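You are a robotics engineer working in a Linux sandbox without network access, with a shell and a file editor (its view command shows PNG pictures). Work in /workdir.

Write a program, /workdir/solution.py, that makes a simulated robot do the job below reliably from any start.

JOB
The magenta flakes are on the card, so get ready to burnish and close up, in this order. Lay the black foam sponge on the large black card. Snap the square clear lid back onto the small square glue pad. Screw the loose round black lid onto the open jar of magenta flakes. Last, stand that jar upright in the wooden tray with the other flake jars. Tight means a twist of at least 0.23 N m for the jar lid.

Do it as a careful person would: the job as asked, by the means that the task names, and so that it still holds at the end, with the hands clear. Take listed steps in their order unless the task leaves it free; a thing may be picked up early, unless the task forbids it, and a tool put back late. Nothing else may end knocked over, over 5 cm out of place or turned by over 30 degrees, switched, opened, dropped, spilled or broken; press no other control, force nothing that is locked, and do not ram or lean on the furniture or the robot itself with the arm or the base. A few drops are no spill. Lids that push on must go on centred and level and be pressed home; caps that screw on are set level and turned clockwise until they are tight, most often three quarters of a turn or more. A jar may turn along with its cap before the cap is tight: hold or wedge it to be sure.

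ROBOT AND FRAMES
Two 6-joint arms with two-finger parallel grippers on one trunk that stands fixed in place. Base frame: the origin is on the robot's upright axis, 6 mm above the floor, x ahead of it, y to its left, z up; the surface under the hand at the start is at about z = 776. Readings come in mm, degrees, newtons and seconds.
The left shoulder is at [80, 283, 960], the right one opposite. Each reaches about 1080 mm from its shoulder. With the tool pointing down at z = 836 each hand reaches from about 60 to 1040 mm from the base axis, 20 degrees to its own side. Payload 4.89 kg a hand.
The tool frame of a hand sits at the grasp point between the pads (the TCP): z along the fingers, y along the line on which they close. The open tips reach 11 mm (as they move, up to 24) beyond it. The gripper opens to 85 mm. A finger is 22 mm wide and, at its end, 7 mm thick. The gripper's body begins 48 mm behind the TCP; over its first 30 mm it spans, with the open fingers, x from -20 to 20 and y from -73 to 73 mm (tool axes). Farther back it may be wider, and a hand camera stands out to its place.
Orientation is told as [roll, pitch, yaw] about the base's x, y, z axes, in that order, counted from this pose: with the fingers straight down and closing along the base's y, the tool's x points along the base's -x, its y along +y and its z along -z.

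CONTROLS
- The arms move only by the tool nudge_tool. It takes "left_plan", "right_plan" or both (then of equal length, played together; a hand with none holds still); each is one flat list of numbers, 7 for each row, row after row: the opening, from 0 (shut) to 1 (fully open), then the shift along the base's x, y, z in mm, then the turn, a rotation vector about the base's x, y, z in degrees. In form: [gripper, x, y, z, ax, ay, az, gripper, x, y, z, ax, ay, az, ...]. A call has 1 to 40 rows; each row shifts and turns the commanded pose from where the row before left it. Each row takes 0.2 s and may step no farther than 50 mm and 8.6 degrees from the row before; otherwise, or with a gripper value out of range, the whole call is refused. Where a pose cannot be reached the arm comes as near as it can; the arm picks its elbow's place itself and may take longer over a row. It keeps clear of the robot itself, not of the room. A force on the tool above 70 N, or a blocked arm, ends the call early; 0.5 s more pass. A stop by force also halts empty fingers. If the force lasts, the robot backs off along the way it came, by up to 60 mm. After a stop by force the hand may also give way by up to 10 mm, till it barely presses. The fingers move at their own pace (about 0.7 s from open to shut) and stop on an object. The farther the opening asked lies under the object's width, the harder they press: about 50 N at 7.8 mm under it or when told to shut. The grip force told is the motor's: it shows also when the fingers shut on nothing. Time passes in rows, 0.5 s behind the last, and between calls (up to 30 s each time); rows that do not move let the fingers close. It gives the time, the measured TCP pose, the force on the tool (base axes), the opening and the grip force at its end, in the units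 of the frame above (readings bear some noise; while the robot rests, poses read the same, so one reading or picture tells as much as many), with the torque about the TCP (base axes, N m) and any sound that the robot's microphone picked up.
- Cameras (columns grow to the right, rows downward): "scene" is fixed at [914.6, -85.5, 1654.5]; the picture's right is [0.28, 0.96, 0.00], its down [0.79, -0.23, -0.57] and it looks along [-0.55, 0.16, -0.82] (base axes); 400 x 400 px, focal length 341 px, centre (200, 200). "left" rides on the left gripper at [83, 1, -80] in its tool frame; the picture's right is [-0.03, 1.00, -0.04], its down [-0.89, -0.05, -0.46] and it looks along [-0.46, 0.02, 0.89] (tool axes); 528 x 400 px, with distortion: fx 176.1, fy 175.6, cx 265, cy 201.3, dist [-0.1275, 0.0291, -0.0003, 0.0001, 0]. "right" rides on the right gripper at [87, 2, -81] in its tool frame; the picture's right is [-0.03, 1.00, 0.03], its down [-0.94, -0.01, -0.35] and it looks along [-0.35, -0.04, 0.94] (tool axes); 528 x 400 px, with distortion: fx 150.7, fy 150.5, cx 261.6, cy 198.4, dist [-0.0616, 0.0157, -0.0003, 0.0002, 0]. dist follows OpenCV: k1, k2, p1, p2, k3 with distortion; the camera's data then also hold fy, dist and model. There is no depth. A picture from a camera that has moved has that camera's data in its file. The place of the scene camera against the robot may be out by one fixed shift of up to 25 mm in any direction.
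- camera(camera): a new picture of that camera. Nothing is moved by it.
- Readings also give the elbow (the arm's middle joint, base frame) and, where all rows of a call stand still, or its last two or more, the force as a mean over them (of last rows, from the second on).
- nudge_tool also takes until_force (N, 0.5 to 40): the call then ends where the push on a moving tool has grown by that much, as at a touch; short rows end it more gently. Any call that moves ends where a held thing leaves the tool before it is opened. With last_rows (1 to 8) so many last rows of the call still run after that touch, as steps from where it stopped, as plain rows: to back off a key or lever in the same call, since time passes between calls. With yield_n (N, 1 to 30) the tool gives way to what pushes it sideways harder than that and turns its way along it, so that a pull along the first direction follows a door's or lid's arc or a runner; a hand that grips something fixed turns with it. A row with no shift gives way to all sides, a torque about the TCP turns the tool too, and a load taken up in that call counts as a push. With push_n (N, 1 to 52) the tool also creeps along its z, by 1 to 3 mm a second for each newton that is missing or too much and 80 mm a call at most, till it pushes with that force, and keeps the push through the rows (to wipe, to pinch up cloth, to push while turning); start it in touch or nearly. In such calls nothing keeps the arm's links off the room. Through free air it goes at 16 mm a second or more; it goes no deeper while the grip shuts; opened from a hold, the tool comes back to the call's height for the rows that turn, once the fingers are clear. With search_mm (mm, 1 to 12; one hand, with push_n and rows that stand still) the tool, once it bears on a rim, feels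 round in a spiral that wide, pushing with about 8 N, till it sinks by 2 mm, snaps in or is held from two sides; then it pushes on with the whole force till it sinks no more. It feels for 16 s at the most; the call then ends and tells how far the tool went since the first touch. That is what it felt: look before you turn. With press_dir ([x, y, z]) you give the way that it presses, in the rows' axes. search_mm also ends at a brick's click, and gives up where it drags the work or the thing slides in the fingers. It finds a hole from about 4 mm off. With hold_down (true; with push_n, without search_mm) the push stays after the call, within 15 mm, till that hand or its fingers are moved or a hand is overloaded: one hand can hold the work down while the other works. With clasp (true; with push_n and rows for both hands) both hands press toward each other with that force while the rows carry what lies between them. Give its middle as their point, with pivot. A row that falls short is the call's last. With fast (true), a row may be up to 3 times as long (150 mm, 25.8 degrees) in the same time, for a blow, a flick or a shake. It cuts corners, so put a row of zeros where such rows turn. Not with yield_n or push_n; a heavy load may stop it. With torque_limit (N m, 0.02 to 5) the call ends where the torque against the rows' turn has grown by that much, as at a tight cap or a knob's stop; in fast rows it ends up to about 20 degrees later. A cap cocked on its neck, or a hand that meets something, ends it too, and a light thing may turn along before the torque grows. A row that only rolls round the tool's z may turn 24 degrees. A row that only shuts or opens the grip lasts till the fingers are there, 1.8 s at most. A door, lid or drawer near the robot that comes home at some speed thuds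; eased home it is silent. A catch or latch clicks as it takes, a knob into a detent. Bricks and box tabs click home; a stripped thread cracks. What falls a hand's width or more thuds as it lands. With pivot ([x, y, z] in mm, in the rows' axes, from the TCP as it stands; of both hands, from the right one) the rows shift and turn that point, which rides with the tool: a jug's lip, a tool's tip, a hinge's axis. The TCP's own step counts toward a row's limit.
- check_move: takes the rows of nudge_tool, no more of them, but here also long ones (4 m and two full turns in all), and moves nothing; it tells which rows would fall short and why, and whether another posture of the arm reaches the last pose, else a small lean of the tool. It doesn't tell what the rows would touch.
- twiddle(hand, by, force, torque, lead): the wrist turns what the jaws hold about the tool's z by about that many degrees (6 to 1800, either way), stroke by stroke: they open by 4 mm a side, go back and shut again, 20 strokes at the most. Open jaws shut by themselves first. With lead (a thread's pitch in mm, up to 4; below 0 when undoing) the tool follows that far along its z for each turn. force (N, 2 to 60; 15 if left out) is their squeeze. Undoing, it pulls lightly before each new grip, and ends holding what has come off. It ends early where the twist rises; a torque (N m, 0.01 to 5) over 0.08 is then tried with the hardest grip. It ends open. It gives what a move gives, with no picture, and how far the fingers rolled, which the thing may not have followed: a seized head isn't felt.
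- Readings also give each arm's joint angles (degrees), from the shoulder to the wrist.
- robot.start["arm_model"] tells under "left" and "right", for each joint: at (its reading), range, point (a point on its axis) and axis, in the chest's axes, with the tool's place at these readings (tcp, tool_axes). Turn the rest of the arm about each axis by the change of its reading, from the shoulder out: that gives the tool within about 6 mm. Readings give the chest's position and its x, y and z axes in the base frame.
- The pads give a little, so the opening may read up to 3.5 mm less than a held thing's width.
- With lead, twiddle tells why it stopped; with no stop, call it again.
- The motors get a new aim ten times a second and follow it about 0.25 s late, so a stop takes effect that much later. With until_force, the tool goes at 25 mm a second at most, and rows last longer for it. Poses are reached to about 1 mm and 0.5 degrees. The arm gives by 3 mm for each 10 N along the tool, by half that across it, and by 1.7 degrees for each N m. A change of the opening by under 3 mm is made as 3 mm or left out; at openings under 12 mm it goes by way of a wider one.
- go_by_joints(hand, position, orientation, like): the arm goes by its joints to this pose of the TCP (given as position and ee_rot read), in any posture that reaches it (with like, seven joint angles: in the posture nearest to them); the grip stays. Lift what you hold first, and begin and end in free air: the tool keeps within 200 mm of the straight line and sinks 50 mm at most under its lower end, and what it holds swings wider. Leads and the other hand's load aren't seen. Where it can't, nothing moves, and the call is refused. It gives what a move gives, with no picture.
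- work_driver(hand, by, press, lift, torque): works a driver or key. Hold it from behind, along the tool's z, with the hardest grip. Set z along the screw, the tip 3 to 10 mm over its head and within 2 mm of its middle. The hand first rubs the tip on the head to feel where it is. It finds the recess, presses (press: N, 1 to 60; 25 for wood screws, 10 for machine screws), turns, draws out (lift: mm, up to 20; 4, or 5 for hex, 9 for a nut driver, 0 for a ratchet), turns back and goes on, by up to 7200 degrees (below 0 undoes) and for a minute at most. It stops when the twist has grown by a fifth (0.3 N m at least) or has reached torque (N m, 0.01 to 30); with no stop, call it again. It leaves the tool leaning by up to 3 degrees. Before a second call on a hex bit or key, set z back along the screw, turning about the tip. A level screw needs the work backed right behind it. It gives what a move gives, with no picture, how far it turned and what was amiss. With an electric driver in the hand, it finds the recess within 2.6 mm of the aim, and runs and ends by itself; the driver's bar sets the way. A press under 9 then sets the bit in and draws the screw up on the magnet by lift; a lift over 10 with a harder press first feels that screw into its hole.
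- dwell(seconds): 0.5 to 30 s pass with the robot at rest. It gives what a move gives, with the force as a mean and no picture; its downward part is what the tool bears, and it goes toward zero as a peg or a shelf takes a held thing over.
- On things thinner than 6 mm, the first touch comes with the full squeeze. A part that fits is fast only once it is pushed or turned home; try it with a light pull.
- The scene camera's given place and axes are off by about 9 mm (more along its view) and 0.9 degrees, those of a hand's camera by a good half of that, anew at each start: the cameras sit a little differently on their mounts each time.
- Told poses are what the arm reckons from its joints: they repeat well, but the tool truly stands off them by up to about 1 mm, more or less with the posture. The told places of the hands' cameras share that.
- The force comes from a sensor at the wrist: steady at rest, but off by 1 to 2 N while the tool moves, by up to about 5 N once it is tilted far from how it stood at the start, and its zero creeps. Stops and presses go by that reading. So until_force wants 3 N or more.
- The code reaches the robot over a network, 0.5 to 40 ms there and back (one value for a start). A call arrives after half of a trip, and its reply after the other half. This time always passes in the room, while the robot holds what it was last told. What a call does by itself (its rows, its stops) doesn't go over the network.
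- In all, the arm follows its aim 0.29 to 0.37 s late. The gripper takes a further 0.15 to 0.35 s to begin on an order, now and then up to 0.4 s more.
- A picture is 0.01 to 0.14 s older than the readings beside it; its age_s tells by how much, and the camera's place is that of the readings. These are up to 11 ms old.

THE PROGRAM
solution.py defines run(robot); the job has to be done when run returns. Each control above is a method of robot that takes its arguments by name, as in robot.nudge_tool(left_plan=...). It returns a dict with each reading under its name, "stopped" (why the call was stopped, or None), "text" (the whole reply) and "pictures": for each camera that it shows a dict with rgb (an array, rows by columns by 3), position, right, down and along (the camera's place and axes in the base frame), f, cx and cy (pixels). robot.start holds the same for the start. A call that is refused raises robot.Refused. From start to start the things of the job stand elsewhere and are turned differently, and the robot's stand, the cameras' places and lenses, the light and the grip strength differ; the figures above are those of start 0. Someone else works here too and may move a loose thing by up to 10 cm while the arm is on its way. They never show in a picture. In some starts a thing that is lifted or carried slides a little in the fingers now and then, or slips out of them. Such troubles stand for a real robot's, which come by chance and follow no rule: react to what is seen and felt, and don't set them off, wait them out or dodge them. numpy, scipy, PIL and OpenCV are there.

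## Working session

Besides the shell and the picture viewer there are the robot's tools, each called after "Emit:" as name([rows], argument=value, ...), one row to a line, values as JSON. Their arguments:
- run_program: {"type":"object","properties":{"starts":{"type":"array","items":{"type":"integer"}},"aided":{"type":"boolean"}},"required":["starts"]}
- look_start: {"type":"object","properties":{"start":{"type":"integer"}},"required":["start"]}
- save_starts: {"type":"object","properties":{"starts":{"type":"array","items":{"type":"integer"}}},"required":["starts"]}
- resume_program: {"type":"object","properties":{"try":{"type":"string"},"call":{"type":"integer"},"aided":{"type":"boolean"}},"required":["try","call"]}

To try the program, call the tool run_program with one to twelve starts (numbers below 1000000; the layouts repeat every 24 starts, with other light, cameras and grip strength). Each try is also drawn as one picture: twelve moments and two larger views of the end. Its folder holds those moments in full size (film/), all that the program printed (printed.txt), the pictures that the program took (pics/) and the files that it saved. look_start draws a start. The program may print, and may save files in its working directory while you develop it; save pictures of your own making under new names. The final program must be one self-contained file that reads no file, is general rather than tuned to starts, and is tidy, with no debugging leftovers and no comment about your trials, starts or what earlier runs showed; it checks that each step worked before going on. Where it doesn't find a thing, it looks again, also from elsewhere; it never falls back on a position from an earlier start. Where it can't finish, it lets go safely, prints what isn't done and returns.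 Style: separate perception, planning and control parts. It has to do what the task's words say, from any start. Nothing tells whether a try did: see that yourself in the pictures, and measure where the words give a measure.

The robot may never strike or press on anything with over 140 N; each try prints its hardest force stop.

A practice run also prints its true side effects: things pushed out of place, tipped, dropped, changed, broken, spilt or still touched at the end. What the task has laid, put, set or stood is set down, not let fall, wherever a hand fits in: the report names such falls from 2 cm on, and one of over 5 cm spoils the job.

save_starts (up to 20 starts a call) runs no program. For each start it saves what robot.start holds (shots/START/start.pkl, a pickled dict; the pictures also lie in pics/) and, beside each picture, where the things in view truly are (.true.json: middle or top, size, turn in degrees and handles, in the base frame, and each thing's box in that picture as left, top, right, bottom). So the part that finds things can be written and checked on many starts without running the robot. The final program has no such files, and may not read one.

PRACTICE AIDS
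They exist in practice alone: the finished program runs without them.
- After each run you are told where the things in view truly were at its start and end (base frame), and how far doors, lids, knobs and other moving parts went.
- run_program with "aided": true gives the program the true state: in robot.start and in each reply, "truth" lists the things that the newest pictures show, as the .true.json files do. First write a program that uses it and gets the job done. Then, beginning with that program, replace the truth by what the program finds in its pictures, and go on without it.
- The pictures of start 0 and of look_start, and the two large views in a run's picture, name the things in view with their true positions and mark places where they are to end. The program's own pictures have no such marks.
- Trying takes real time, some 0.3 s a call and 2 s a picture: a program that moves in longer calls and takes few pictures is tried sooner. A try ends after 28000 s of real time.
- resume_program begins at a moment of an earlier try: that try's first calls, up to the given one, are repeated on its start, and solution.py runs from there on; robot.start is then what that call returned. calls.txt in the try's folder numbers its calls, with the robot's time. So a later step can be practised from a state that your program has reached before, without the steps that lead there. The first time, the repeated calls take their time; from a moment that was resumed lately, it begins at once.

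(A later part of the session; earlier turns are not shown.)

```bash
cd /workdir && cat src/30_plan.py src/40_control.py
```

```text
# ======================================================================================
# Planning
# ======================================================================================

NOMINAL_TABLE = 776.0
BENCH_CENTRE, BENCH_HALF = (640.0, 0.0), 530.0
BETWEEN_ARMS = (480.0, 0.0)
ROBOT_FRONT = 215.0
SURVEY_HEIGHT = 200.0
CARRY_CLEARANCE = 7.0
CLUTTER_HEIGHT = 48.0
WRIST_LENGTH = 242.0
LEAST_SPAN, MOST_SPAN = 282.0, 885.0
TWIST_LEAN = 30.0


@dataclass(frozen=True)
class Closure:
    """A lid, what it goes on and the two together; the heights of its foot and top there, and how to handle it."""
    lid: Kind
    base: Kind
    whole: Kind
    seat: float
    top: float
    tip_height: float
    squeeze_by: float
    touch_opening: float


PAD_CLOSURE = Closure(PAD_LID, GLUE_PAD, SHUT_PAD, 6.7, 18.7, tip_height=3.0, squeeze_by=5.0, touch_opening=0.0)
JAR_CLOSURE = Closure(JAR_LID, OPEN_JAR, SHUT_JAR, 20.0, 31.0, tip_height=2.0, squeeze_by=42.0, touch_opening=25.0)


def nearest(places, points):
    return KDTree(points).query(places)[0] if len(points) else np.full(np.shape(places)[:-1], 1e3)


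@dataclass
class Bench:
    """What is known of the table: its height, the things of the job, bare places and other things' places."""
    table: float = NOMINAL_TABLE
    things: dict = field(default_factory=dict)
    bare: np.ndarray = field(default_factory=lambda: np.empty((0, 2)))
    clutter: np.ndarray = field(default_factory=lambda: np.empty((0, 2)))

    def note(self, thing):
        """Remember a thing; a lid that lies on its base becomes one thing with it."""
        self.things[thing.kind] = thing
        for closure in (PAD_CLOSURE, JAR_CLOSURE):
            base = self.things.get(closure.base)
            if thing.kind is closure.lid and base and distance(thing.place, base.place) < 10:
                del self.things[closure.lid]
                self.rename(closure.base, closure.whole)

    def rename(self, old, new):
        self.things[new] = replace(self.things.pop(old), kind=new)

    def others(self, *kinds):
        return [thing for kind, thing in self.things.items() if kind not in (CARD, *kinds)]

    def room(self, places, *ignored):
        """How far each place is from anything that stands on the table."""
        return np.min([nearest(places, self.clutter)] + [thing.gap(places) for thing in self.others(*ignored)], 0)

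    def admits(self, thing):
        """Whether a thing may stand at its place: clear of the others, and short of the tall things at the back."""
        kind = thing.kind
        if kind is CARD:
            return True
        farthest = self.things[CARD].place[0] + (1.25 * CARD.width if kind is SPONGE else 0)
        others = self.others(kind, *([TRAY, JAR_LID] if kind is SHUT_JAR else []))
        return thing.place[0] < farthest and all(other.gap(thing.place) > min(kind.width / 3, 12) for other in others)

    def free_place(self, wish, kind, room=55.0):
        """A place on the bare table near the wish, in easy reach and with room for a hand round it."""
        places = self.bare
        awkward = np.maximum(330 - places[:, 0], 0) + np.maximum(np.abs(places[:, 1]) - 300, 0)
        cramped = np.maximum(room - self.room(places, kind), 0)
        return places[np.argmin(np.linalg.norm(places - np.asarray(wish)[:2], axis=1) + 20 * (awkward + cramped))]

    def way(self, reach, start, end, kind):
        """The bend that takes a carried thing over as few others as can be, and how high its foot has to go."""
        bends = np.vstack([(start[:2] + end[:2]) / 2, self.bare[::23]])
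        ways = np.concatenate([np.linspace(start[:2], bends, 50), np.linspace(bends, end[:2], 50)])
        spans = np.linalg.norm(ways - reach.base, axis=-1)
        dislike = 1 + 8 * ramp(self.room(ways, kind), 35, 20) + np.abs(spans - np.clip(spans, LEAST_SPAN, MOST_SPAN))
        best = np.argmin((np.linalg.norm(np.gradient(ways, axis=0), axis=-1) * dislike).sum(0))
        heights = [thing.kind.height for thing in self.others(kind) if thing.gap(ways[:, best]).min() < 40]
        heights += [kind.height, CLUTTER_HEIGHT * (nearest(ways[:, best], self.clutter).min() < 35)]
        return bends[best], self.table + max(heights) + CARRY_CLEARANCE


@dataclass(frozen=True)
class Reach:
    """Where an arm's first axis stands and how far its wrist is set off sideways; the poses that suit it."""
    base: np.ndarray
    offset: float

    @property
    def side(self):
        return float(np.sign(self.base[1]))

    def span(self, place):
        return distance(place, self.base)

    def outward(self, place):
        return bearing(np.asarray(place)[:2] - self.base)

    def heading(self, place):
        """The yaw at which the wrist is in the middle of its range."""
        return self.outward(place) - np.degrees(np.arcsin(np.clip(self.offset / self.span(place), -1, 1)))

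    def covers(self, place):
        """Whether the hand can work at a place, and keeps off the other arm there."""
        in_reach = place[0] > ROBOT_FRONT and self.span(place) < MOST_SPAN + 0.6 * WRIST_LENGTH
        return in_reach and self.side * place[1] > -320

    def yaws(self, place, yaw, period):
        """The yaws within the wrist's range that grip alike, the easiest first."""
        heading = self.heading(place)
        offsets = wrap(yaw - heading + np.arange(0, 360, period))
        return [heading + offset for offset in sorted(offsets, key=abs) if abs(offset) < 140]

    def within(self, pose):
        """The nearest pose that is neither too far out nor too close in."""
        span = self.span(pose.position)
        change = np.clip(span, np.interp(pose.z, [800, 850, 980], [275, 242, 222]), MOST_SPAN) - span
        return pose.shifted(change * at_height(direction(self.outward(pose.position)), 0))

    def leaned(self, pose):
        """Tip the fingers as far as it takes to keep the wrist in reach, about their closing line if that helps."""
        outward = self.outward(pose.position)
        way = outward + np.clip(pose.yaw - outward, -50, 50)
        axis = at_height(direction(way - 90 if self.span(pose.position) > LEAST_SPAN else way + 90), 0)
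        for angle in range(0, 46):
            pose = replace(pose, lean=angle * axis)
            if LEAST_SPAN <= self.span(pose.position - WRIST_LENGTH * pose.axes[:, 2]) <= MOST_SPAN:
                break
        return pose

    def rest_pose(self):
        return Pose(np.array([400, 600 * self.side, NOMINAL_TABLE + SURVEY_HEIGHT]), 0.0)

    def survey_poses(self, number):
        """Poses over this arm's half of the bench; later surveys look from lower down and at other yaws."""
        places = [(340, 390), (340, 130), (510, 130), (680, 130), (860, 130), (850, 330), (680, 390), (510, 390)]
        lower, yaw = [(0, 0.0), (30, -25.0), (60, 25.0)][number % 3]
        return [Pose(np.array([x, y * self.side, NOMINAL_TABLE + SURVEY_HEIGHT - lower * (x < 600)]), yaw * self.side)
                for x, y in places]

    def calibration_place(self, card):
        """Just inside the card's near corner on this arm's side, where the mat's grid and the edges show."""
        yaw = wrap(card.yaw - 90, 180)
        inset = card.size / 2 - 35
        return card.place - inset[1] * direction(yaw) + self.side * inset[0] * direction(yaw + 90)

    def calibration_poses(self, place, z):
        stations = [((0, 0, 80), -100), ((50, 0, 80), 0), ((20, -50 * self.side, 130), 0), ((0, 0, 80), 100)]
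        return [self.within(Pose(at_height(place, z) + shift, self.heading(place) + yaw)) for shift, yaw in stations]


def look_down_pose(sample_view, thing, table, yaw, z):
    """The pose from which the camera looks straight down on a thing, or as nearly as its lens allows."""
    pose = sample_view.pose
    eye = turned(UP, -pose.yaw) @ (sample_view.position - pose.position)
    depth = z + eye[2] - table - thing.kind.height
    behind = np.arange(-depth / 2, depth, 2.0)
    line = sample_view.position - depth * UP - np.outer(behind, at_height(direction(pose.yaw), 0))
    seen_behind = behind[sample_view.shows(sample_view.project(line))].max()
    ahead = max(thing.kind.radius + 14 - seen_behind, 0)
    return Pose(at_height(thing.place, z) - turned(UP, yaw) @ [eye[0] + ahead, eye[1], 0], yaw)


def finger_places(place, yaw, opening):
    span = opening / 2 + np.array([0, 5, 10])
    corners = box_corners(np.linspace(-0.5, 0.5, 4) * FINGER_WIDTH, [*span, *-span], [0])
    return place + (corners @ turned(UP, yaw).T)[:, :2]


def roomiest_first(yaws, place, opening, room):
    """Order the yaws by the room that they leave round the fingers; enough room is as good as more."""
    return sorted(yaws, key=lambda yaw: -min(room(finger_places(place, yaw, opening)).min(), 12))


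def tray_pose(reach, tray, contents, table):
    """Where the fingertips stand the jar: as far as can be from walls and contents. Also the room there."""
    offsets = np.arange(-TRAY.radius, TRAY.radius, 1.5)
    places = tray.place + box_corners(offsets, offsets, [0])[:, :2]
    room = np.minimum(-tray.gap(places) - 4, nearest(places, contents))
    place = places[room.argmax()]
    swing = 90 if LEAST_SPAN <= reach.span(place) <= MOST_SPAN else 45
    yaws = reach.outward(place) + np.array(sorted(range(-swing, swing + 1, 15), key=abs))
    yaw = roomiest_first(yaws, place, SHUT_JAR.width + 10, lambda fingers: nearest(fingers, contents))[0]
    return reach.leaned(Pose(at_height(place, table + SHUT_JAR.outline_height), yaw)), room.max()


def quarter_turns(place, yaw, lid, table):
    """Pairs of poses that turn a lid over in the fingertips' corners: onto its edge, then onto its other face."""
    closing_line = at_height(direction(yaw + 90), 0)
    for height, corner in ((8.5, -6.0), (lid.width / 2, 6.0)):
        poses = [Pose(at_height(place, table + height), yaw, lean * closing_line) for lean in (-35, 55)]
        yield [pose.shifted(pose.axes @ [corner, 0, 5]).by_tips(lid.width) for pose in poses]


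def twist_poses(place, table, drop):
    """Poses for the hand on the lid and for the hand on the jar; the jar leans away to let that one in."""
    waist = at_height(place, table + 50)
    on_lid = Pose(waist, -40.0, -TWIST_LEAN * AHEAD)
    on_jar = Pose(waist, -90.0, (90 - TWIST_LEAN) * AHEAD)
    return on_lid.shifted((3.5 - drop) * on_lid.axes[:, 2]), on_jar.shifted(-13 * on_jar.axes[:, 2])


# ======================================================================================
# Control
# ======================================================================================

MOST_ROWS = 40
MOST_PUSH = 52.0
GIVE = 0.32
QUICK, STEADY, GENTLE = 45.0, 20.0, 2.0


class Trouble(Exception):
    """A step went otherwise than planned; it may be tried again."""


class Link:
    """The robot, its latest readings and the sounds that it has heard."""

    def __init__(self, robot):
        self.robot, self.reading, self.heard = robot, robot.start, ""

    def call(self, control, **arguments):
        try:
            return getattr(self.robot, control)(**arguments)
        except self.robot.Refused as refusal:
            raise Trouble(f"the robot refused ({refusal})") from refusal

    def nudge(self, **arguments):
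        self.reading = self.call("nudge_tool", **arguments)
        self.heard += str(self.reading.get("heard", ""))
        return self.reading["stopped"]


@dataclass(frozen=True)
class Load:
    """What a hand holds, the pose it was taken in, how far its foot is under the TCP, and how the grip read."""
    kind: Kind
    grip: Pose
    drop: float
    width: float
    squeeze: float


def rows_along(poses, pace, turn_pace):
    """The rows of shifts and turns that lead evenly from each pose to the next."""
    path = [poses[0]]
    for start, goal in zip(poses, poses[1:]):
        turn = abs(goal.yaw - start.yaw) + np.linalg.norm(goal.lean - start.lean)
        count = int(max(np.linalg.norm(goal.position - start.position) / pace, turn / turn_pace)) + 1
        path += [start.toward(goal, (row + 1) / count) for row in range(count)]
    return [[*(after.position - before.position),
             *Rotation.from_matrix(after.axes @ before.axes.T).as_rotvec(degrees=True)]
            for before, after in zip(path, path[1:])]


class Arm:
    """One arm with its hand and camera. All moves start from the measured pose."""

    def __init__(self, link, name):
        self.link, self.name = link, name
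        model = link.reading["arm_model"][name]
        base = np.array(model["point"][0])
        self.reach = Reach((base + link.reading["chest position"])[:2], (model["tcp"] - base) @ model["axis"][1])
        self.camera = Camera()
        self.sample_view = None
        self.asked_opening = FULL_OPENING
        self.load = None

    def _read(self, key):
        return np.asarray(self.link.reading[f"{self.name}_{key}"], float)

    @property
    def pose(self):
        position = self._read("position")
        turn = Rotation.from_euler("xyz", self._read("ee_rot"), degrees=True).as_matrix()
        swing = np.cross(UP, turn[:, 2])
        sine = np.linalg.norm(swing) + 1e-12
        lean = swing / sine * np.degrees(np.arctan2(sine, turn[2, 2]))
        heading = self.reach.heading(position)
        return Pose(position, heading + wrap(bearing(turned(lean, -1) @ turn[:, 0]) - heading), lean)

    @property
    def opening(self):
        return float(self._read("width"))

    @property
    def tips(self):
        """The point midway between the fingertips."""
        return self.pose.position + tip_reach(self.opening) * self.pose.axes[:, 2]

    @property
    def lowest(self):
        """The height of the fingers' lowest edge."""
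        return float(self.tips[2] - np.abs(self.pose.axes[2, :2]) @ [FINGER_WIDTH, self.opening] / 2)

    @property
    def foot(self):
        """The height of the foot of what is held."""
        return self.pose.z - self.load.drop

    @property
    def squeeze(self):
        return float(self._read("grasp_force"))

    @property
    def push(self):
        return float(self._read("contact_force")[2])

    @property
    def twist(self):
        """The torque that resists a clockwise turn about the fingers' direction."""
        return float(-self._read("torque") @ self.pose.axes[:, 2])

    def pinches(self):
        return self.opening > 3 and self.squeeze > 0.7

    def holds(self):
        load = self.load
        return load is not None and self.opening > 0.3 * load.width and self.squeeze > 0.3 * load.squeeze

    def look(self):
        picture = self.link.call("camera", camera=self.name)["pictures"][self.name]
        return View(picture, self.camera, self.pose, self.opening)

    def _plan(self, rows):
        grip = self.asked_opening / FULL_OPENING
        return {f"{self.name}_plan": [float(number) for row in rows for number in (grip, *row)]}

    def _play(self, rows, **options):
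        """Play rows and let the hand settle. Returns why it stopped early, if it did."""
        rows = rows + [np.zeros(6)] * 2
        for first in range(0, len(rows), MOST_ROWS):
            stopped = self.link.nudge(**self._plan(rows[first:first + MOST_ROWS]), **options)
            if self.load and not self.holds():
                raise Trouble(f"the {self.load.kind.name} has slipped out of the fingers")
            if stopped:
                return stopped
        return None

    def can_follow(self, poses):
        rows = rows_along([self.pose, *poses], 150, 45)
        return "every row is in reach" in self.link.call("check_move", **self._plan(rows))["text"]

    def go(self, goal, pace=QUICK, turn_pace=8.0, **options):
        return self._play(rows_along([self.pose, goal], pace, turn_pace), **options)

    def move(self, goal, pace=QUICK, within=2.0):
        """Move through free air and make sure of arriving."""
        for tries_left in (3, 2, 1, 0):
            miss = np.linalg.norm(goal.position - self.pose.position) + 40 * np.abs(goal.axes - self.pose.axes).max()
            if miss < (within if tries_left else 4):
                return
            if not tries_left or self.go(goal, pace):
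                raise Trouble(f"the {self.name} hand did not get to its place")

    def feel(self, shift, force=4.0, pace=GENTLE):
        """Move slowly until something resists with this force. Returns whether something did."""
        return bool(self.go(self.pose.shifted(shift), pace, until_force=force))

    def press(self, force):
        """Push along the fingers; past what the robot regulates by itself, the arm's give sets the force."""
        self.go(self.pose, push_n=min(force, MOST_PUSH))
        if force > MOST_PUSH:
            self.go(self.pose.shifted((self.push - force) * GIVE * UP), GENTLE)

    def feel_round(self):
        """Rub a lid that bears on a rim round in a small spiral, so that it sinks over it."""
        self._play([], push_n=10, search_mm=5)
        self.ease_off()

    def ease_off(self):
        """Take the push away without lifting."""
        for _ in range(4):
            if self.push > 4:
                self.go(self.pose.shifted((self.push - 1) * GIVE * UP), GENTLE)

    def open_to(self, opening):
        self.asked_opening = float(np.clip(opening, 0, FULL_OPENING))
        self._play([])

    def take(self, kind, foot):
        self.load = Load(kind, self.pose, self.pose.z - foot, self.opening, self.squeeze)

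    def let_go(self, gap=10.0):
        self.load = None
        self.open_to(self.opening + gap)

    def regrip(self, pose):
        """Open round what is held, turn the wrist back to this pose and grip again."""
        load, asked = self.load, self.asked_opening
        self.let_go()
        self.move(pose, within=0.8)
        self.load = load
        self.open_to(asked)
```

```bash
cd /workdir && cat src/50_job.py; cat dev/hook.py
```

```text
# ======================================================================================
# The job
# ======================================================================================

TRIES = 6
CLEAR_HEIGHT = 75.0
LOOK_HEIGHTS = {SPONGE: 120.0, TRAY: 160.0}
SPONGE_FOOT = 4.0
TRAY_FLOOR = 4.0
TIGHT = 0.38


class Worker:
    """The two arms at the bench: moving about, looking, gripping and setting down."""

    def __init__(self, robot):
        self.link = Link(robot)
        self.left, self.right = self.arms = Arm(self.link, "left"), Arm(self.link, "right")
        self.bench = Bench()
        self.survey_views, self.surveys = [], 0

    def arm_for(self, kind):
        return self.right if kind in (GLUE_PAD, PAD_LID, SHUT_PAD) else self.left

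    # ---- Moving about -----------------------------------------------------------------

    def route(self, start, goal):
        """Up, across and down."""
        far = distance(start.position, goal.position) > 250
        level = max(goal.z, self.bench.table + (140 if far else CLEAR_HEIGHT))
        return [start.at(max(start.z, level)), goal.at(level), goal]

    def travel(self, arm, goal, within=2.0):
        for pose in self.route(arm.pose, goal):
            arm.move(pose, within=within if pose is goal else 2.0)

    def rise(self, arm):
        arm.move(arm.pose.at(max(arm.pose.z, self.bench.table + CLEAR_HEIGHT)), STEADY)

    def rest(self, arm):
        self.travel(arm, arm.reach.rest_pose())

    def make_way_for(self, arm):
        self.rest(self.right if arm is self.left else self.left)

    def touch(self, arm, pose, height):
        """Come down slowly from this height over the table. Returns the height of what the fingertips meet."""
        self.travel(arm, pose.at(self.bench.table + height).by_tips(arm.opening), within=0.5)
        if not arm.feel(-(height + 25) * UP):
            raise Trouble("the fingers met nothing")
        return arm.lowest - self.bench.table

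    # ---- Looking ----------------------------------------------------------------------

    def views_from(self, arm, poses):
        self.rise(arm)
        arm.open_to(FULL_OPENING)
        views = []
        for pose in poses:
            self.travel(arm, pose)
            views.append(arm.look())
        return views

    def survey(self):
        """Look over the whole bench from above, and find the card on it."""
        self.survey_views = []
        for arm in self.arms:
            self.make_way_for(arm)
            views = self.views_from(arm, arm.reach.survey_poses(self.surveys))
            arm.sample_view, arm.camera.white = views[0], white_level(views, self.bench.table)
            self.survey_views += views
        self.surveys += 1
        self.note_from_survey(CARD)

    def note_from_survey(self, kind):
        found = self.candidates(self.survey_views, kind, BENCH_CENTRE, BENCH_HALF)
        if found:
            self.bench.note(found[0])

    def candidates(self, views, kind, centre, half):
        """The places that are worth a closer look."""
        if kind.clear:
            found = faint_spots(views, centre, half, self.bench.table, count=8)
        else:
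            found = search(views, kind, centre, half, self.bench.table, count=8)
        return [thing for thing in found if thing.score > 0.7 * kind.sure and self.bench.admits(thing)
                and self.arm_for(kind).reach.covers(thing.place)][:4]

    def get_bearings(self):
        """Feel the table's height, calibrate the hands' cameras on the mat and map the bench."""
        bench = self.bench
        self.survey()
        if CARD not in bench.things:
            raise Trouble("the black card is not in sight")
        heights = [self.calibrate_camera(arm) for arm in reversed(self.arms)]
        bench.table = float(np.mean(heights)) - CARD.height
        for kind in (CARD, TRAY, JAR_LID, OPEN_JAR, GLUE_PAD, SPONGE, PAD_LID):
            self.note_from_survey(kind)
        bench.bare, bench.clutter = map_surface(self.survey_views, BENCH_CENTRE, BENCH_HALF, bench.table,
                                                bench.things.values())
        if len(bench.bare) == 0:
            raise Trouble("no bare table is in sight")

    def calibrate_camera(self, arm):
        """Touch the card, and look at that place from several sides. Returns the card's level."""
        place = arm.reach.calibration_place(self.bench.things[CARD])
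        self.make_way_for(arm)
        arm.open_to(20)
        level = self.bench.table + self.touch(arm, Pose(at_height(place, 0), arm.reach.heading(place)), 45)
        arm.camera.mount = np.zeros(6)
        views = self.views_from(arm, arm.reach.calibration_poses(place, level))
        if calibrate(arm.camera, views, place, level) < 0.35:
            raise Trouble(f"the {arm.name} camera's views of the mat do not agree")
        return level

    def views_down_on(self, arm, thing, turns, height):
        """Look down on a place at several yaws, all swung round as far as the arm needs. Empty if out of reach."""
        self.make_way_for(arm)
        table = self.bench.table
        for swing in (0, 30, -30, 60, -60):
            yaws = arm.reach.outward(thing.place) + swing * arm.reach.side + np.array(turns)
            poses = [arm.reach.within(look_down_pose(arm.sample_view, thing, table, yaw, table + height))
                     for yaw in (yaws if arm.pose.yaw < yaws.mean() else yaws[::-1])]
            if arm.can_follow(self.route(arm.pose, poses[0]) + poses[1:]):
                return self.views_from(arm, poses)
        return []

    def guesses(self, arm, kind):
        """Where a thing may be: where it last was, then near there, then anywhere on the bench."""
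        last = self.bench.things.pop(kind, None)
        if last:
            yield last
            views = self.views_down_on(arm, last, (-120, 0, 120), 160)
            yield from self.candidates(views, kind, last.place, 170)[:2] if views else []
        self.survey()
        yield from self.candidates(self.survey_views, kind, BENCH_CENTRE, BENCH_HALF)

    def locate(self, kind):
        """Measure a thing from straight above at two opposite yaws, so that the camera's errors cancel."""
        arm = self.arm_for(kind)
        for guess in self.guesses(arm, kind):
            for _ in range(3):
                views = self.views_down_on(arm, guess, (-90, 90), LOOK_HEIGHTS.get(kind, CLEAR_HEIGHT))
                found = views and search(views, kind, guess.place, max(35, kind.radius), self.bench.table, count=1)
                if not found or found[0].score < 0.6 * kind.sure:
                    break
                centred, guess = distance(found[0].place, guess.place) < 13, found[0]
                if centred:
                    thing = fit(views, guess, self.bench.table)
                    if thing.score < kind.sure or not thing.true_to_size:
                        break
                    self.bench.note(thing)
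                    return thing, views
        raise Trouble(f"the {kind.name} is not to be found")

    # ---- Gripping, carrying and setting down ------------------------------------------

    def grip_pose(self, thing):
        arm = self.arm_for(thing.kind)
        yaws = arm.reach.yaws(thing.place, thing.yaw, 15 if thing.kind.round else thing.kind.period)
        for yaw in roomiest_first(yaws, thing.place, thing.size[1] + 14,
                                  lambda fingers: self.bench.room(fingers, thing.kind)):
            pose = Pose(at_height(thing.place, self.bench.table + 20), yaw)
            if arm.can_follow(self.route(arm.pose, pose)):
                return pose
        raise Trouble(f"the {thing.kind.name} is out of reach")

    def pick(self, thing, pose, tip_height, squeeze_by=FULL_OPENING):
        """Feel for the surface beside a thing, then grip it with the fingertips so far above that."""
        arm, width = self.arm_for(thing.kind), thing.size[1]
        arm.open_to(width + 14)
        surface = self.touch(arm, pose, 40)
        if abs(surface - 1.5) > 5:
            raise Trouble(f"the fingers did not come down beside the {thing.kind.name}")
        arm.move(pose.at(self.bench.table + surface + tip_height).by_tips(width), within=0.5)
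        arm.open_to(width - squeeze_by)
        if abs(arm.opening - width) > 1.6:
            raise Trouble(f"the fingers do not lie flat on the {thing.kind.name}")
        arm.take(thing.kind, self.bench.table + surface)

    def pick_askew(self, thing):
        """Grip a thing that leans on another one, by the two sides that still stand upright."""
        arm, width = self.arm_for(thing.kind), thing.kind.width
        self.rise(arm)
        arm.open_to(width + 24)
        surface = self.touch(arm, self.grip_pose(thing), 55)
        arm.move(arm.pose.shifted(max(12 - surface, 7) * UP), within=0.5)
        arm.open_to(width + 5)
        arm.open_to(width - 5)
        if not arm.pinches():
            raise Trouble(f"the fingers missed the {thing.kind.name}")
        arm.take(thing.kind, self.bench.table)

    def carry(self, arm, goal):
        """Carry what is held, low over the bench, to above the goal."""
        goal = goal.by_tips(arm.opening)
        bend, level = self.bench.way(arm.reach, arm.pose.position, goal.position, arm.load.kind)
        level += arm.load.drop
        arm.move(arm.pose.at(level), STEADY)
        arm.move(replace(arm.pose.toward(goal, 0.5), position=at_height(bend, level)), STEADY, within=4.0)
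        arm.move(goal.at(level), STEADY, within=0.5)

    def lower_load(self, arm):
        """Lower what is held until it touches. Returns how far its foot then is over the table."""
        if not arm.feel((self.bench.table - 8 - min(arm.foot, arm.lowest)) * UP):
            raise Trouble(f"the {arm.load.kind.name} found nothing to stand on")
        return arm.foot - self.bench.table

    def release(self, arm, gap=10.0):
        """Note where the held thing now is, open the fingers and draw them straight up."""
        if arm.load:
            self.bench.note(Thing(arm.load.kind, arm.tips[:2], arm.pose.yaw))
        arm.let_go(gap)
        self.rise(arm)

    def put_aside(self, arm):
        """Set what is held down on the bare table."""
        place = self.bench.free_place(arm.tips, arm.load.kind)
        self.carry(arm, replace(arm.load.grip, position=at_height(place, 0)))
        self.lower_load(arm)
        self.release(arm)

    def turn_over(self, arm):
        """Set the held lid down on its other face."""
        lid = arm.load.kind
        place = self.bench.free_place(BETWEEN_ARMS, lid, room=100)
        yaw = arm.reach.heading(place)
        self.carry(arm, Pose(at_height(place, 0), yaw))
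        self.lower_load(arm)
        for before, after in quarter_turns(place, yaw, lid, self.bench.table):
            arm.regrip(before)
            arm.move(before.shifted(22 * UP), STEADY)
            arm.move(after.shifted(22 * UP), STEADY, within=0.8)
            arm.feel(-45 * UP)
        self.release(arm)

    def retrieve(self, arm):
        """See where a thing has fallen; if it may lean on another one, set it flat on the bare table."""
        bench, kind = self.bench, arm.load.kind
        lost = Thing(kind, arm.tips[:2], arm.pose.yaw)
        arm.let_go()
        fallen = spot_near(self.views_down_on(arm, lost, (-90, 90), 90), lost, bench.table)
        bench.note(fallen or lost)
        if fallen and kind in bench.things and kind is not SPONGE and bench.room(fallen.place, kind) < kind.radius:
            self.pick_askew(fallen)
            self.put_aside(arm)


class Job(Worker):
    """The left hand does the sponge and the jar; the right hand does the glue pad and steadies the jar."""

    def __init__(self, robot):
        super().__init__(robot)
        self.tried = set()
        self.jar_tight = False

    def run(self):
        steps = [("look over the bench", self.get_bearings),
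                 ("lay the sponge on the card", self.lay_sponge),
                 ("snap the clear lid onto the glue pad", self.snap_pad_lid),
                 ("screw the black lid onto the jar", self.screw_jar_lid),
                 ("stand the jar in the tray", self.stand_jar_in_tray)]
        while steps and self.attempt(*steps[0]):
            steps.pop(0)
        for arm in self.arms:
            with suppress(Trouble):
                self.rest(arm)
        print("Not done: " + "; ".join(title for title, _ in steps) if steps else "The job is done.")

    def attempt(self, title, step):
        for _ in range(TRIES):
            try:
                step()
                print(f"Done: {title}.")
                return True
            except Trouble as trouble:
                print(f"Trouble while trying to {title}: {trouble}.")
            with suppress(Trouble):
                self.withdraw_holder()
            for arm in self.arms:
                self.free_hand(arm)
        return False

    def free_hand(self, arm):
        """Set down what the hand holds, look after what it has lost, and lift it clear."""
        for _ in range(3):
            with suppress(Trouble):
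                if arm.holds() and arm.load.kind is SPONGE:
                    self.put_sponge_on_card()
                elif arm.holds():
                    self.put_aside(arm)
                elif arm.load:
                    self.retrieve(arm)
        with suppress(Trouble):
            if arm.holds():
                self.lower_load(arm)
        with suppress(Trouble):
            if arm.load or arm.pinches():
                self.release(arm)
            self.rise(arm)

    # ---- The sponge -------------------------------------------------------------------

    def lay_sponge(self):
        table = self.bench.table
        sponge, views = self.locate(SPONGE)
        if lies_on_card(views, sponge, table):
            return
        self.pick_sponge(sponge)
        self.put_sponge_on_card()
        views = self.views_down_on(self.left, self.bench.things[SPONGE], (-90, 90), LOOK_HEIGHTS[SPONGE])
        sponge = spot_near(views, self.bench.things[SPONGE], table)
        if not sponge or not lies_on_card(views, sponge, table):
            self.survey()
            raise Trouble("the sponge is not seen on the card")

    def pick_sponge(self, sponge):
        """Go down round the sponge as far as its pocket allows, and pinch it lightly."""
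        arm = self.left
        yaw = arm.reach.yaws(sponge.place, sponge.yaw, SPONGE.period)[0]
        arm.open_to(34)
        if self.touch(arm, arm.reach.leaned(Pose(at_height(sponge.place, 0), yaw)), 45) > SPONGE.height - 4:
            raise Trouble("the fingers did not come down beside the sponge")
        arm.move(arm.pose.shifted(1.5 * UP), within=0.5)
        arm.open_to(9)
        if not 0.7 < arm.squeeze < 15:
            raise Trouble("the fingers missed the sponge")
        arm.take(SPONGE, min(self.bench.table + SPONGE_FOOT, arm.lowest - 1.5))

    def put_sponge_on_card(self):
        arm = self.left
        self.carry(arm, replace(arm.pose, position=at_height(self.bench.things[CARD].place, 0)))
        arm.feel((self.bench.table + CARD.height + 1 - arm.foot) * UP, force=3.0, pace=4.0)
        self.release(arm, gap=25)

    # ---- Both lids --------------------------------------------------------------------

    def cover(self, closure):
        """See to it that a lid sits level in its place; the fingertips end resting on it. Returns the whole."""
        arm = self.arm_for(closure.lid)
        expected, other = sorted((closure.base, closure.whole), key=lambda kind: kind not in self.bench.things)
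        try:
            whole, _ = self.locate(expected)
        except Trouble:
            whole, _ = self.locate(other)
        if whole.kind is closure.base:
            self.set_lid_on(closure, whole)
            whole, _ = self.locate(closure.whole)
        pose = self.grip_pose(whole)
        arm.open_to(closure.touch_opening)
        excess = self.touch(arm, pose, closure.top + 20) - closure.top
        if excess < -3:
            self.bench.rename(closure.whole, closure.base)
            raise Trouble(f"the {closure.lid.name} is not on the {closure.base.name}")
        if excess > 4.5:
            self.take_lid_off(closure)
            raise Trouble(f"the {closure.lid.name} sits askew")
        return whole

    def pick_lid(self, closure):
        lid, _ = self.locate(closure.lid)
        self.pick(lid, self.grip_pose(lid), closure.tip_height, closure.squeeze_by)

    def put_lid_to_rights(self, closure):
        """Slide a lid out from among other things, and turn it over if its top feels hollow."""
        arm, bench = self.arm_for(closure.lid), self.bench
        lid, _ = self.locate(closure.lid)
        arm.open_to(0)
        hollow = self.touch(arm, self.grip_pose(lid), 40) < closure.lid.height / 2
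        if bench.room(lid.place, closure.lid) < closure.lid.width / 2 + 18:
            place = bench.free_place(lid.place, closure.lid)
            arm.go(replace(arm.pose, position=at_height(place, arm.pose.z)), pace=4.0, push_n=6)
            bench.note(replace(lid, place=place))
        self.rise(arm)
        if hollow:
            self.pick_lid(closure)
            self.turn_over(arm)

    def set_lid_on(self, closure, base):
        arm = self.arm_for(closure.lid)
        if closure in self.tried:
            self.put_lid_to_rights(closure)
        self.tried.add(closure)
        self.pick_lid(closure)
        self.carry(arm, self.grip_pose(base))
        if self.lower_load(arm) > closure.seat + 3:
            arm.feel_round()
        if not -6.2 < arm.foot - self.bench.table - closure.seat < 3:
            raise Trouble(f"the {closure.lid.name} did not settle on the {closure.base.name}")
        self.release(arm)

    def take_lid_off(self, closure):
        self.pick_askew(replace(self.bench.things[closure.whole], kind=closure.lid))
        self.bench.rename(closure.whole, closure.base)

    # ---- The glue pad -----------------------------------------------------------------

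    def snap_pad_lid(self):
        """Press on the lid's middle with shut fingers until it has been heard to snap."""
        arm = self.right
        self.cover(PAD_CLOSURE)
        for force in (38, 52, 60):
            arm.press(force)
            if "snap" in self.link.heard:
                break
        arm.ease_off()
        self.rise(arm)
        if "snap" not in self.link.heard:
            self.take_lid_off(PAD_CLOSURE)
            raise Trouble("the lid did not snap on")

    # ---- The jar ----------------------------------------------------------------------

    def screw_jar_lid(self):
        arm = self.left
        jar = self.cover(JAR_CLOSURE)
        self.rise(arm)
        if self.jar_tight:
            return
        wound_back = Pose(at_height(jar.place, 0), arm.reach.heading(jar.place) + 110)
        self.pick(jar, wound_back, JAR_CLOSURE.seat + 2)
        self.run_down(220)
        arm.regrip(wound_back.at(arm.pose.z))
        self.run_down(150)
        arm.take(SHUT_JAR, arm.load.grip.z - arm.load.drop)
        self.tighten()
        self.put_aside(arm)

    def run_down(self, angle):
        """Turn the lid clockwise; the push keeps the jar from turning along."""
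        arm = self.left
        arm.press(25)
        arm.go(arm.pose.rolled(-angle), turn_pace=20, push_n=25, torque_limit=0.25)
        arm.ease_off()

    def tighten(self):
        """Hold the jar with the other hand and turn the lid until the twist is well over what is asked."""
        arm, holder = self.left, self.right
        place = self.bench.free_place(BETWEEN_ARMS, SHUT_JAR)
        on_lid, on_jar = twist_poses(place, self.bench.table, arm.load.drop)
        self.carry(arm, Pose(at_height(place, 0), on_lid.yaw))
        upright = arm.pose
        holder.open_to(62)
        holder.move(on_jar.shifted(60 * UP - 130 * on_jar.axes[:, 2]))
        arm.move(on_lid, STEADY, within=0.8)
        holder.move(on_jar.shifted(-55 * on_jar.axes[:, 2]), within=0.8)
        if holder.feel(55 * on_jar.axes[:, 2], force=6.0, pace=5.0):
            raise Trouble("the other hand ran against the jar")
        slack = arm.twist
        holder.open_to(0)
        if not 0.8 < holder.opening / arm.load.width < 0.96:
            raise Trouble("the other hand did not get hold of the jar under its lid")
        print(f"The jar's lid is turned to {self.turn_tight(slack):.2f} N m.")
        self.jar_tight = True
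        self.withdraw_holder()
        arm.move(replace(upright, yaw=arm.pose.yaw), STEADY)

    def turn_tight(self, slack):
        """Turn in steps that are short once the lid resists. Returns the twist that was reached."""
        arm = self.left
        start, angle, step = arm.pose, 0.0, 1.0
        for _ in range(80):
            angle += step
            arm.go(start.rolled(-angle))
            twist = arm.twist - slack
            if twist > TIGHT:
                return twist
            step = 1.2 if twist > 0.09 else min(2 * step, 10)
            if angle > 90:
                arm.regrip(start)
                angle, step = 0.0, 1.0
        raise Trouble("the lid does not get tight")

    def withdraw_holder(self):
        holder = self.right
        if np.linalg.norm(holder.pose.lean) < 50:
            return
        holder.open_to(62)
        holder.move(holder.pose.shifted(-60 * holder.pose.axes[:, 2]), STEADY)
        holder.move(holder.pose.shifted(60 * UP - 70 * holder.pose.axes[:, 2]))
        holder.move(holder.reach.rest_pose())

    def stand_jar_in_tray(self):
        arm, table = self.left, self.bench.table
        tray, views = self.locate(TRAY)
        if holds_shut_jar(views, tray, table):
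            return
        goal, room = tray_pose(arm.reach, tray, tray_contents(views, tray, table), table)
        if room < SHUT_JAR.radius:
            raise Trouble("there is no room in the tray")
        jar, _ = self.locate(SHUT_JAR)
        self.pick(jar, replace(goal, position=at_height(jar.place, 0)), JAR_CLOSURE.seat + 1)
        self.carry(arm, goal)
        if self.lower_load(arm) > TRAY_FLOOR + 8:
            raise Trouble("the jar met something on its way into the tray")
        self.release(arm)
        tray, views = self.locate(TRAY)
        if not holds_shut_jar(views, tray, table):
            raise Trouble("the jar is not seen in the tray")


def run(robot):
    Job(robot).run()


# ---------------- DEV HOOK ----------------
import pickle, traceback, builtins, time as _time
np.set_printoptions(precision=1, suppress=True, linewidth=200)
_LOG=[]; _JOB=[None]; _OUT=[]
_NAMES={'black card':'large black card','wooden tray':'wooden jar tray','sponge':'burnishing sponge','glue pad':'mini stamp pad','clear lid':'pad lid','black lid':'jar lid','open jar':'magenta flake jar','covered glue pad':'mini stamp pad','shut jar':'magenta flake jar'}
def _t(): return _JOB[0].link.reading['time']
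def _p(*a): _OUT.append('%6.1f '%_t()+' '.join(map(str,a)))
def print(*a):
    _p('>>>',*a)
    if not a[0].startswith('Done'): builtins.print('%.0f'%_t(),*a)
def _truth(name,near):
    T=[t for t in _JOB[0].link.reading.get('truth',[]) if t['name']==_NAMES.get(name,'magenta flake jar')]
    if not T: return ''
    t=min(T,key=lambda t:distance(t.get('centre',t.get('top')),near))
    return 'TRUE %s y%s t%s %s'%(t.get('centre',t.get('top')),t.get('yaw'),t.get('tilt'),t.get('foot_top_z',''))
def _f(x):
    if isinstance(x,Thing): return '<%s %s y%.1f s%.3f q%.2f>'%(x.kind.name,x.place,x.yaw,x.scale,x.score)
    if isinstance(x,(Kind,Arm)): return x.name
    if isinstance(x,View): return 'v'
    if isinstance(x,Pose): return 'P(%s %.1f %s)'%(x.position,x.yaw,x.lean[:2])
    if isinstance(x,(list,tuple)): return '['+','.join(_f(i) for i in x)+']' if not(x and isinstance(x[0],View)) else 'V%d'%len(x)
    if isinstance(x,float): return '%.2f'%x
    if isinstance(x,(Job,Reach,Bench)): return ''
    if isinstance(x,np.ndarray) and x.size>6: return 'A%d'%len(x)
    return str(x)[:110]
def _wrap(owner,name,extra=None):
    f=getattr(owner,name) if owner else globals()[name]
    def g(*a,**k):
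        r=f(*a,**k); _p(name,' '.join(_f(i) for i in a),'->',_f(r),extra(r,*a) if extra else ''); return r
    if owner: setattr(owner,name,g)
    else: globals()[name]=g
_look=Arm.look
def _look2(self):
    v=_look(self); w=copy(v); w.rgb=v.rgb.astype(np.uint8)
    _LOG.append(dict(arm=self.name,t=_t(),view={k:(x if k not in('camera','pose') else dict(x.__dict__)) for k,x in w.__dict__.items()},truth=self.link.reading.get('truth'),by=[f.name for f in traceback.extract_stack()[-7:-1]])); return v
Arm.look=_look2
def _st(r,a,*_): return '| %s F%s tw%.2f w%.1f sq%.1f %s'%(_f(a.pose),a._read('contact_force'),a.twist,a.opening,a.squeeze,a.link.reading.get('heard',''))
_play=Arm._play
def _play2(self,rows,**o):
    try: r=_play(self,rows,**o)
    except Trouble: _p('LOST',self.link.reading['stopped'],_st(0,self),_truth(self.load.kind.name,self.pose.position) if self.load else ''); raise
    if o or r or self.load or self.link.reading.get('heard'): _p('  play',self.name,len(rows),o,(r or '')[:200 if not o else 18],_st(r,self),_truth(self.load.kind.name,self.pose.position) if self.load else '')
    return r
Arm._play=_play2
_move=Arm.move
def _move2(self,goal,*a,**k):
    try: return _move(self,goal,*a,**k)
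    except Trouble: _p('MOVE FAIL',self.name,_f(goal),_st(0,self),self.link.reading[self.name+'_joint angles']); raise
Arm.move=_move2
_call=Link.call
def _call2(self,c,**k):
    r=_call(self,c,**k)
    if c=='check_move' and 'every row' not in r['text']: _p('CHECK',r['text'][:200])
    return r
Link.call=_call2
_wrap(Worker,'locate',lambda r,*a:_truth(r[0].kind.name,r[0].place))
_wrap(Bench,'way')
_wrap(Arm,'take',lambda r,a,*_:_st(r,a)+' '+_truth(a.load.kind.name,a.pose.position))
for _n in('lower_load','touch','candidates'): _wrap(Worker,_n)
for _n in('lies_on_card','calibrate','spot_near','holds_shut_jar','tray_pose'): _wrap(None,_n)
_search=search
def search(*a,**k):
    r=_search(*a,**k)
    if k.get('count')==1: _p('search',_f(a[0]),a[2],'->',_f(r))
    return r
def _main(job): job.run()
def run(robot):
    job=_JOB[0]=Job(robot); t0=_time.time()
    try: _main(job)
    finally:
        b=job.bench
        _p('table %.1f'%b.table,'pictures',len(_LOG),'real %.0f'%(_time.time()-t0))
        open('debug.txt','w').write('\n'.join(_OUT)+'\n')
        pickle.dump(dict(log=_LOG,table=b.table,bare=b.bare,clutter=b.clutter,cams={a.name:a.camera.__dict__ for a in job.arms}),open('log.pkl','wb'))
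```

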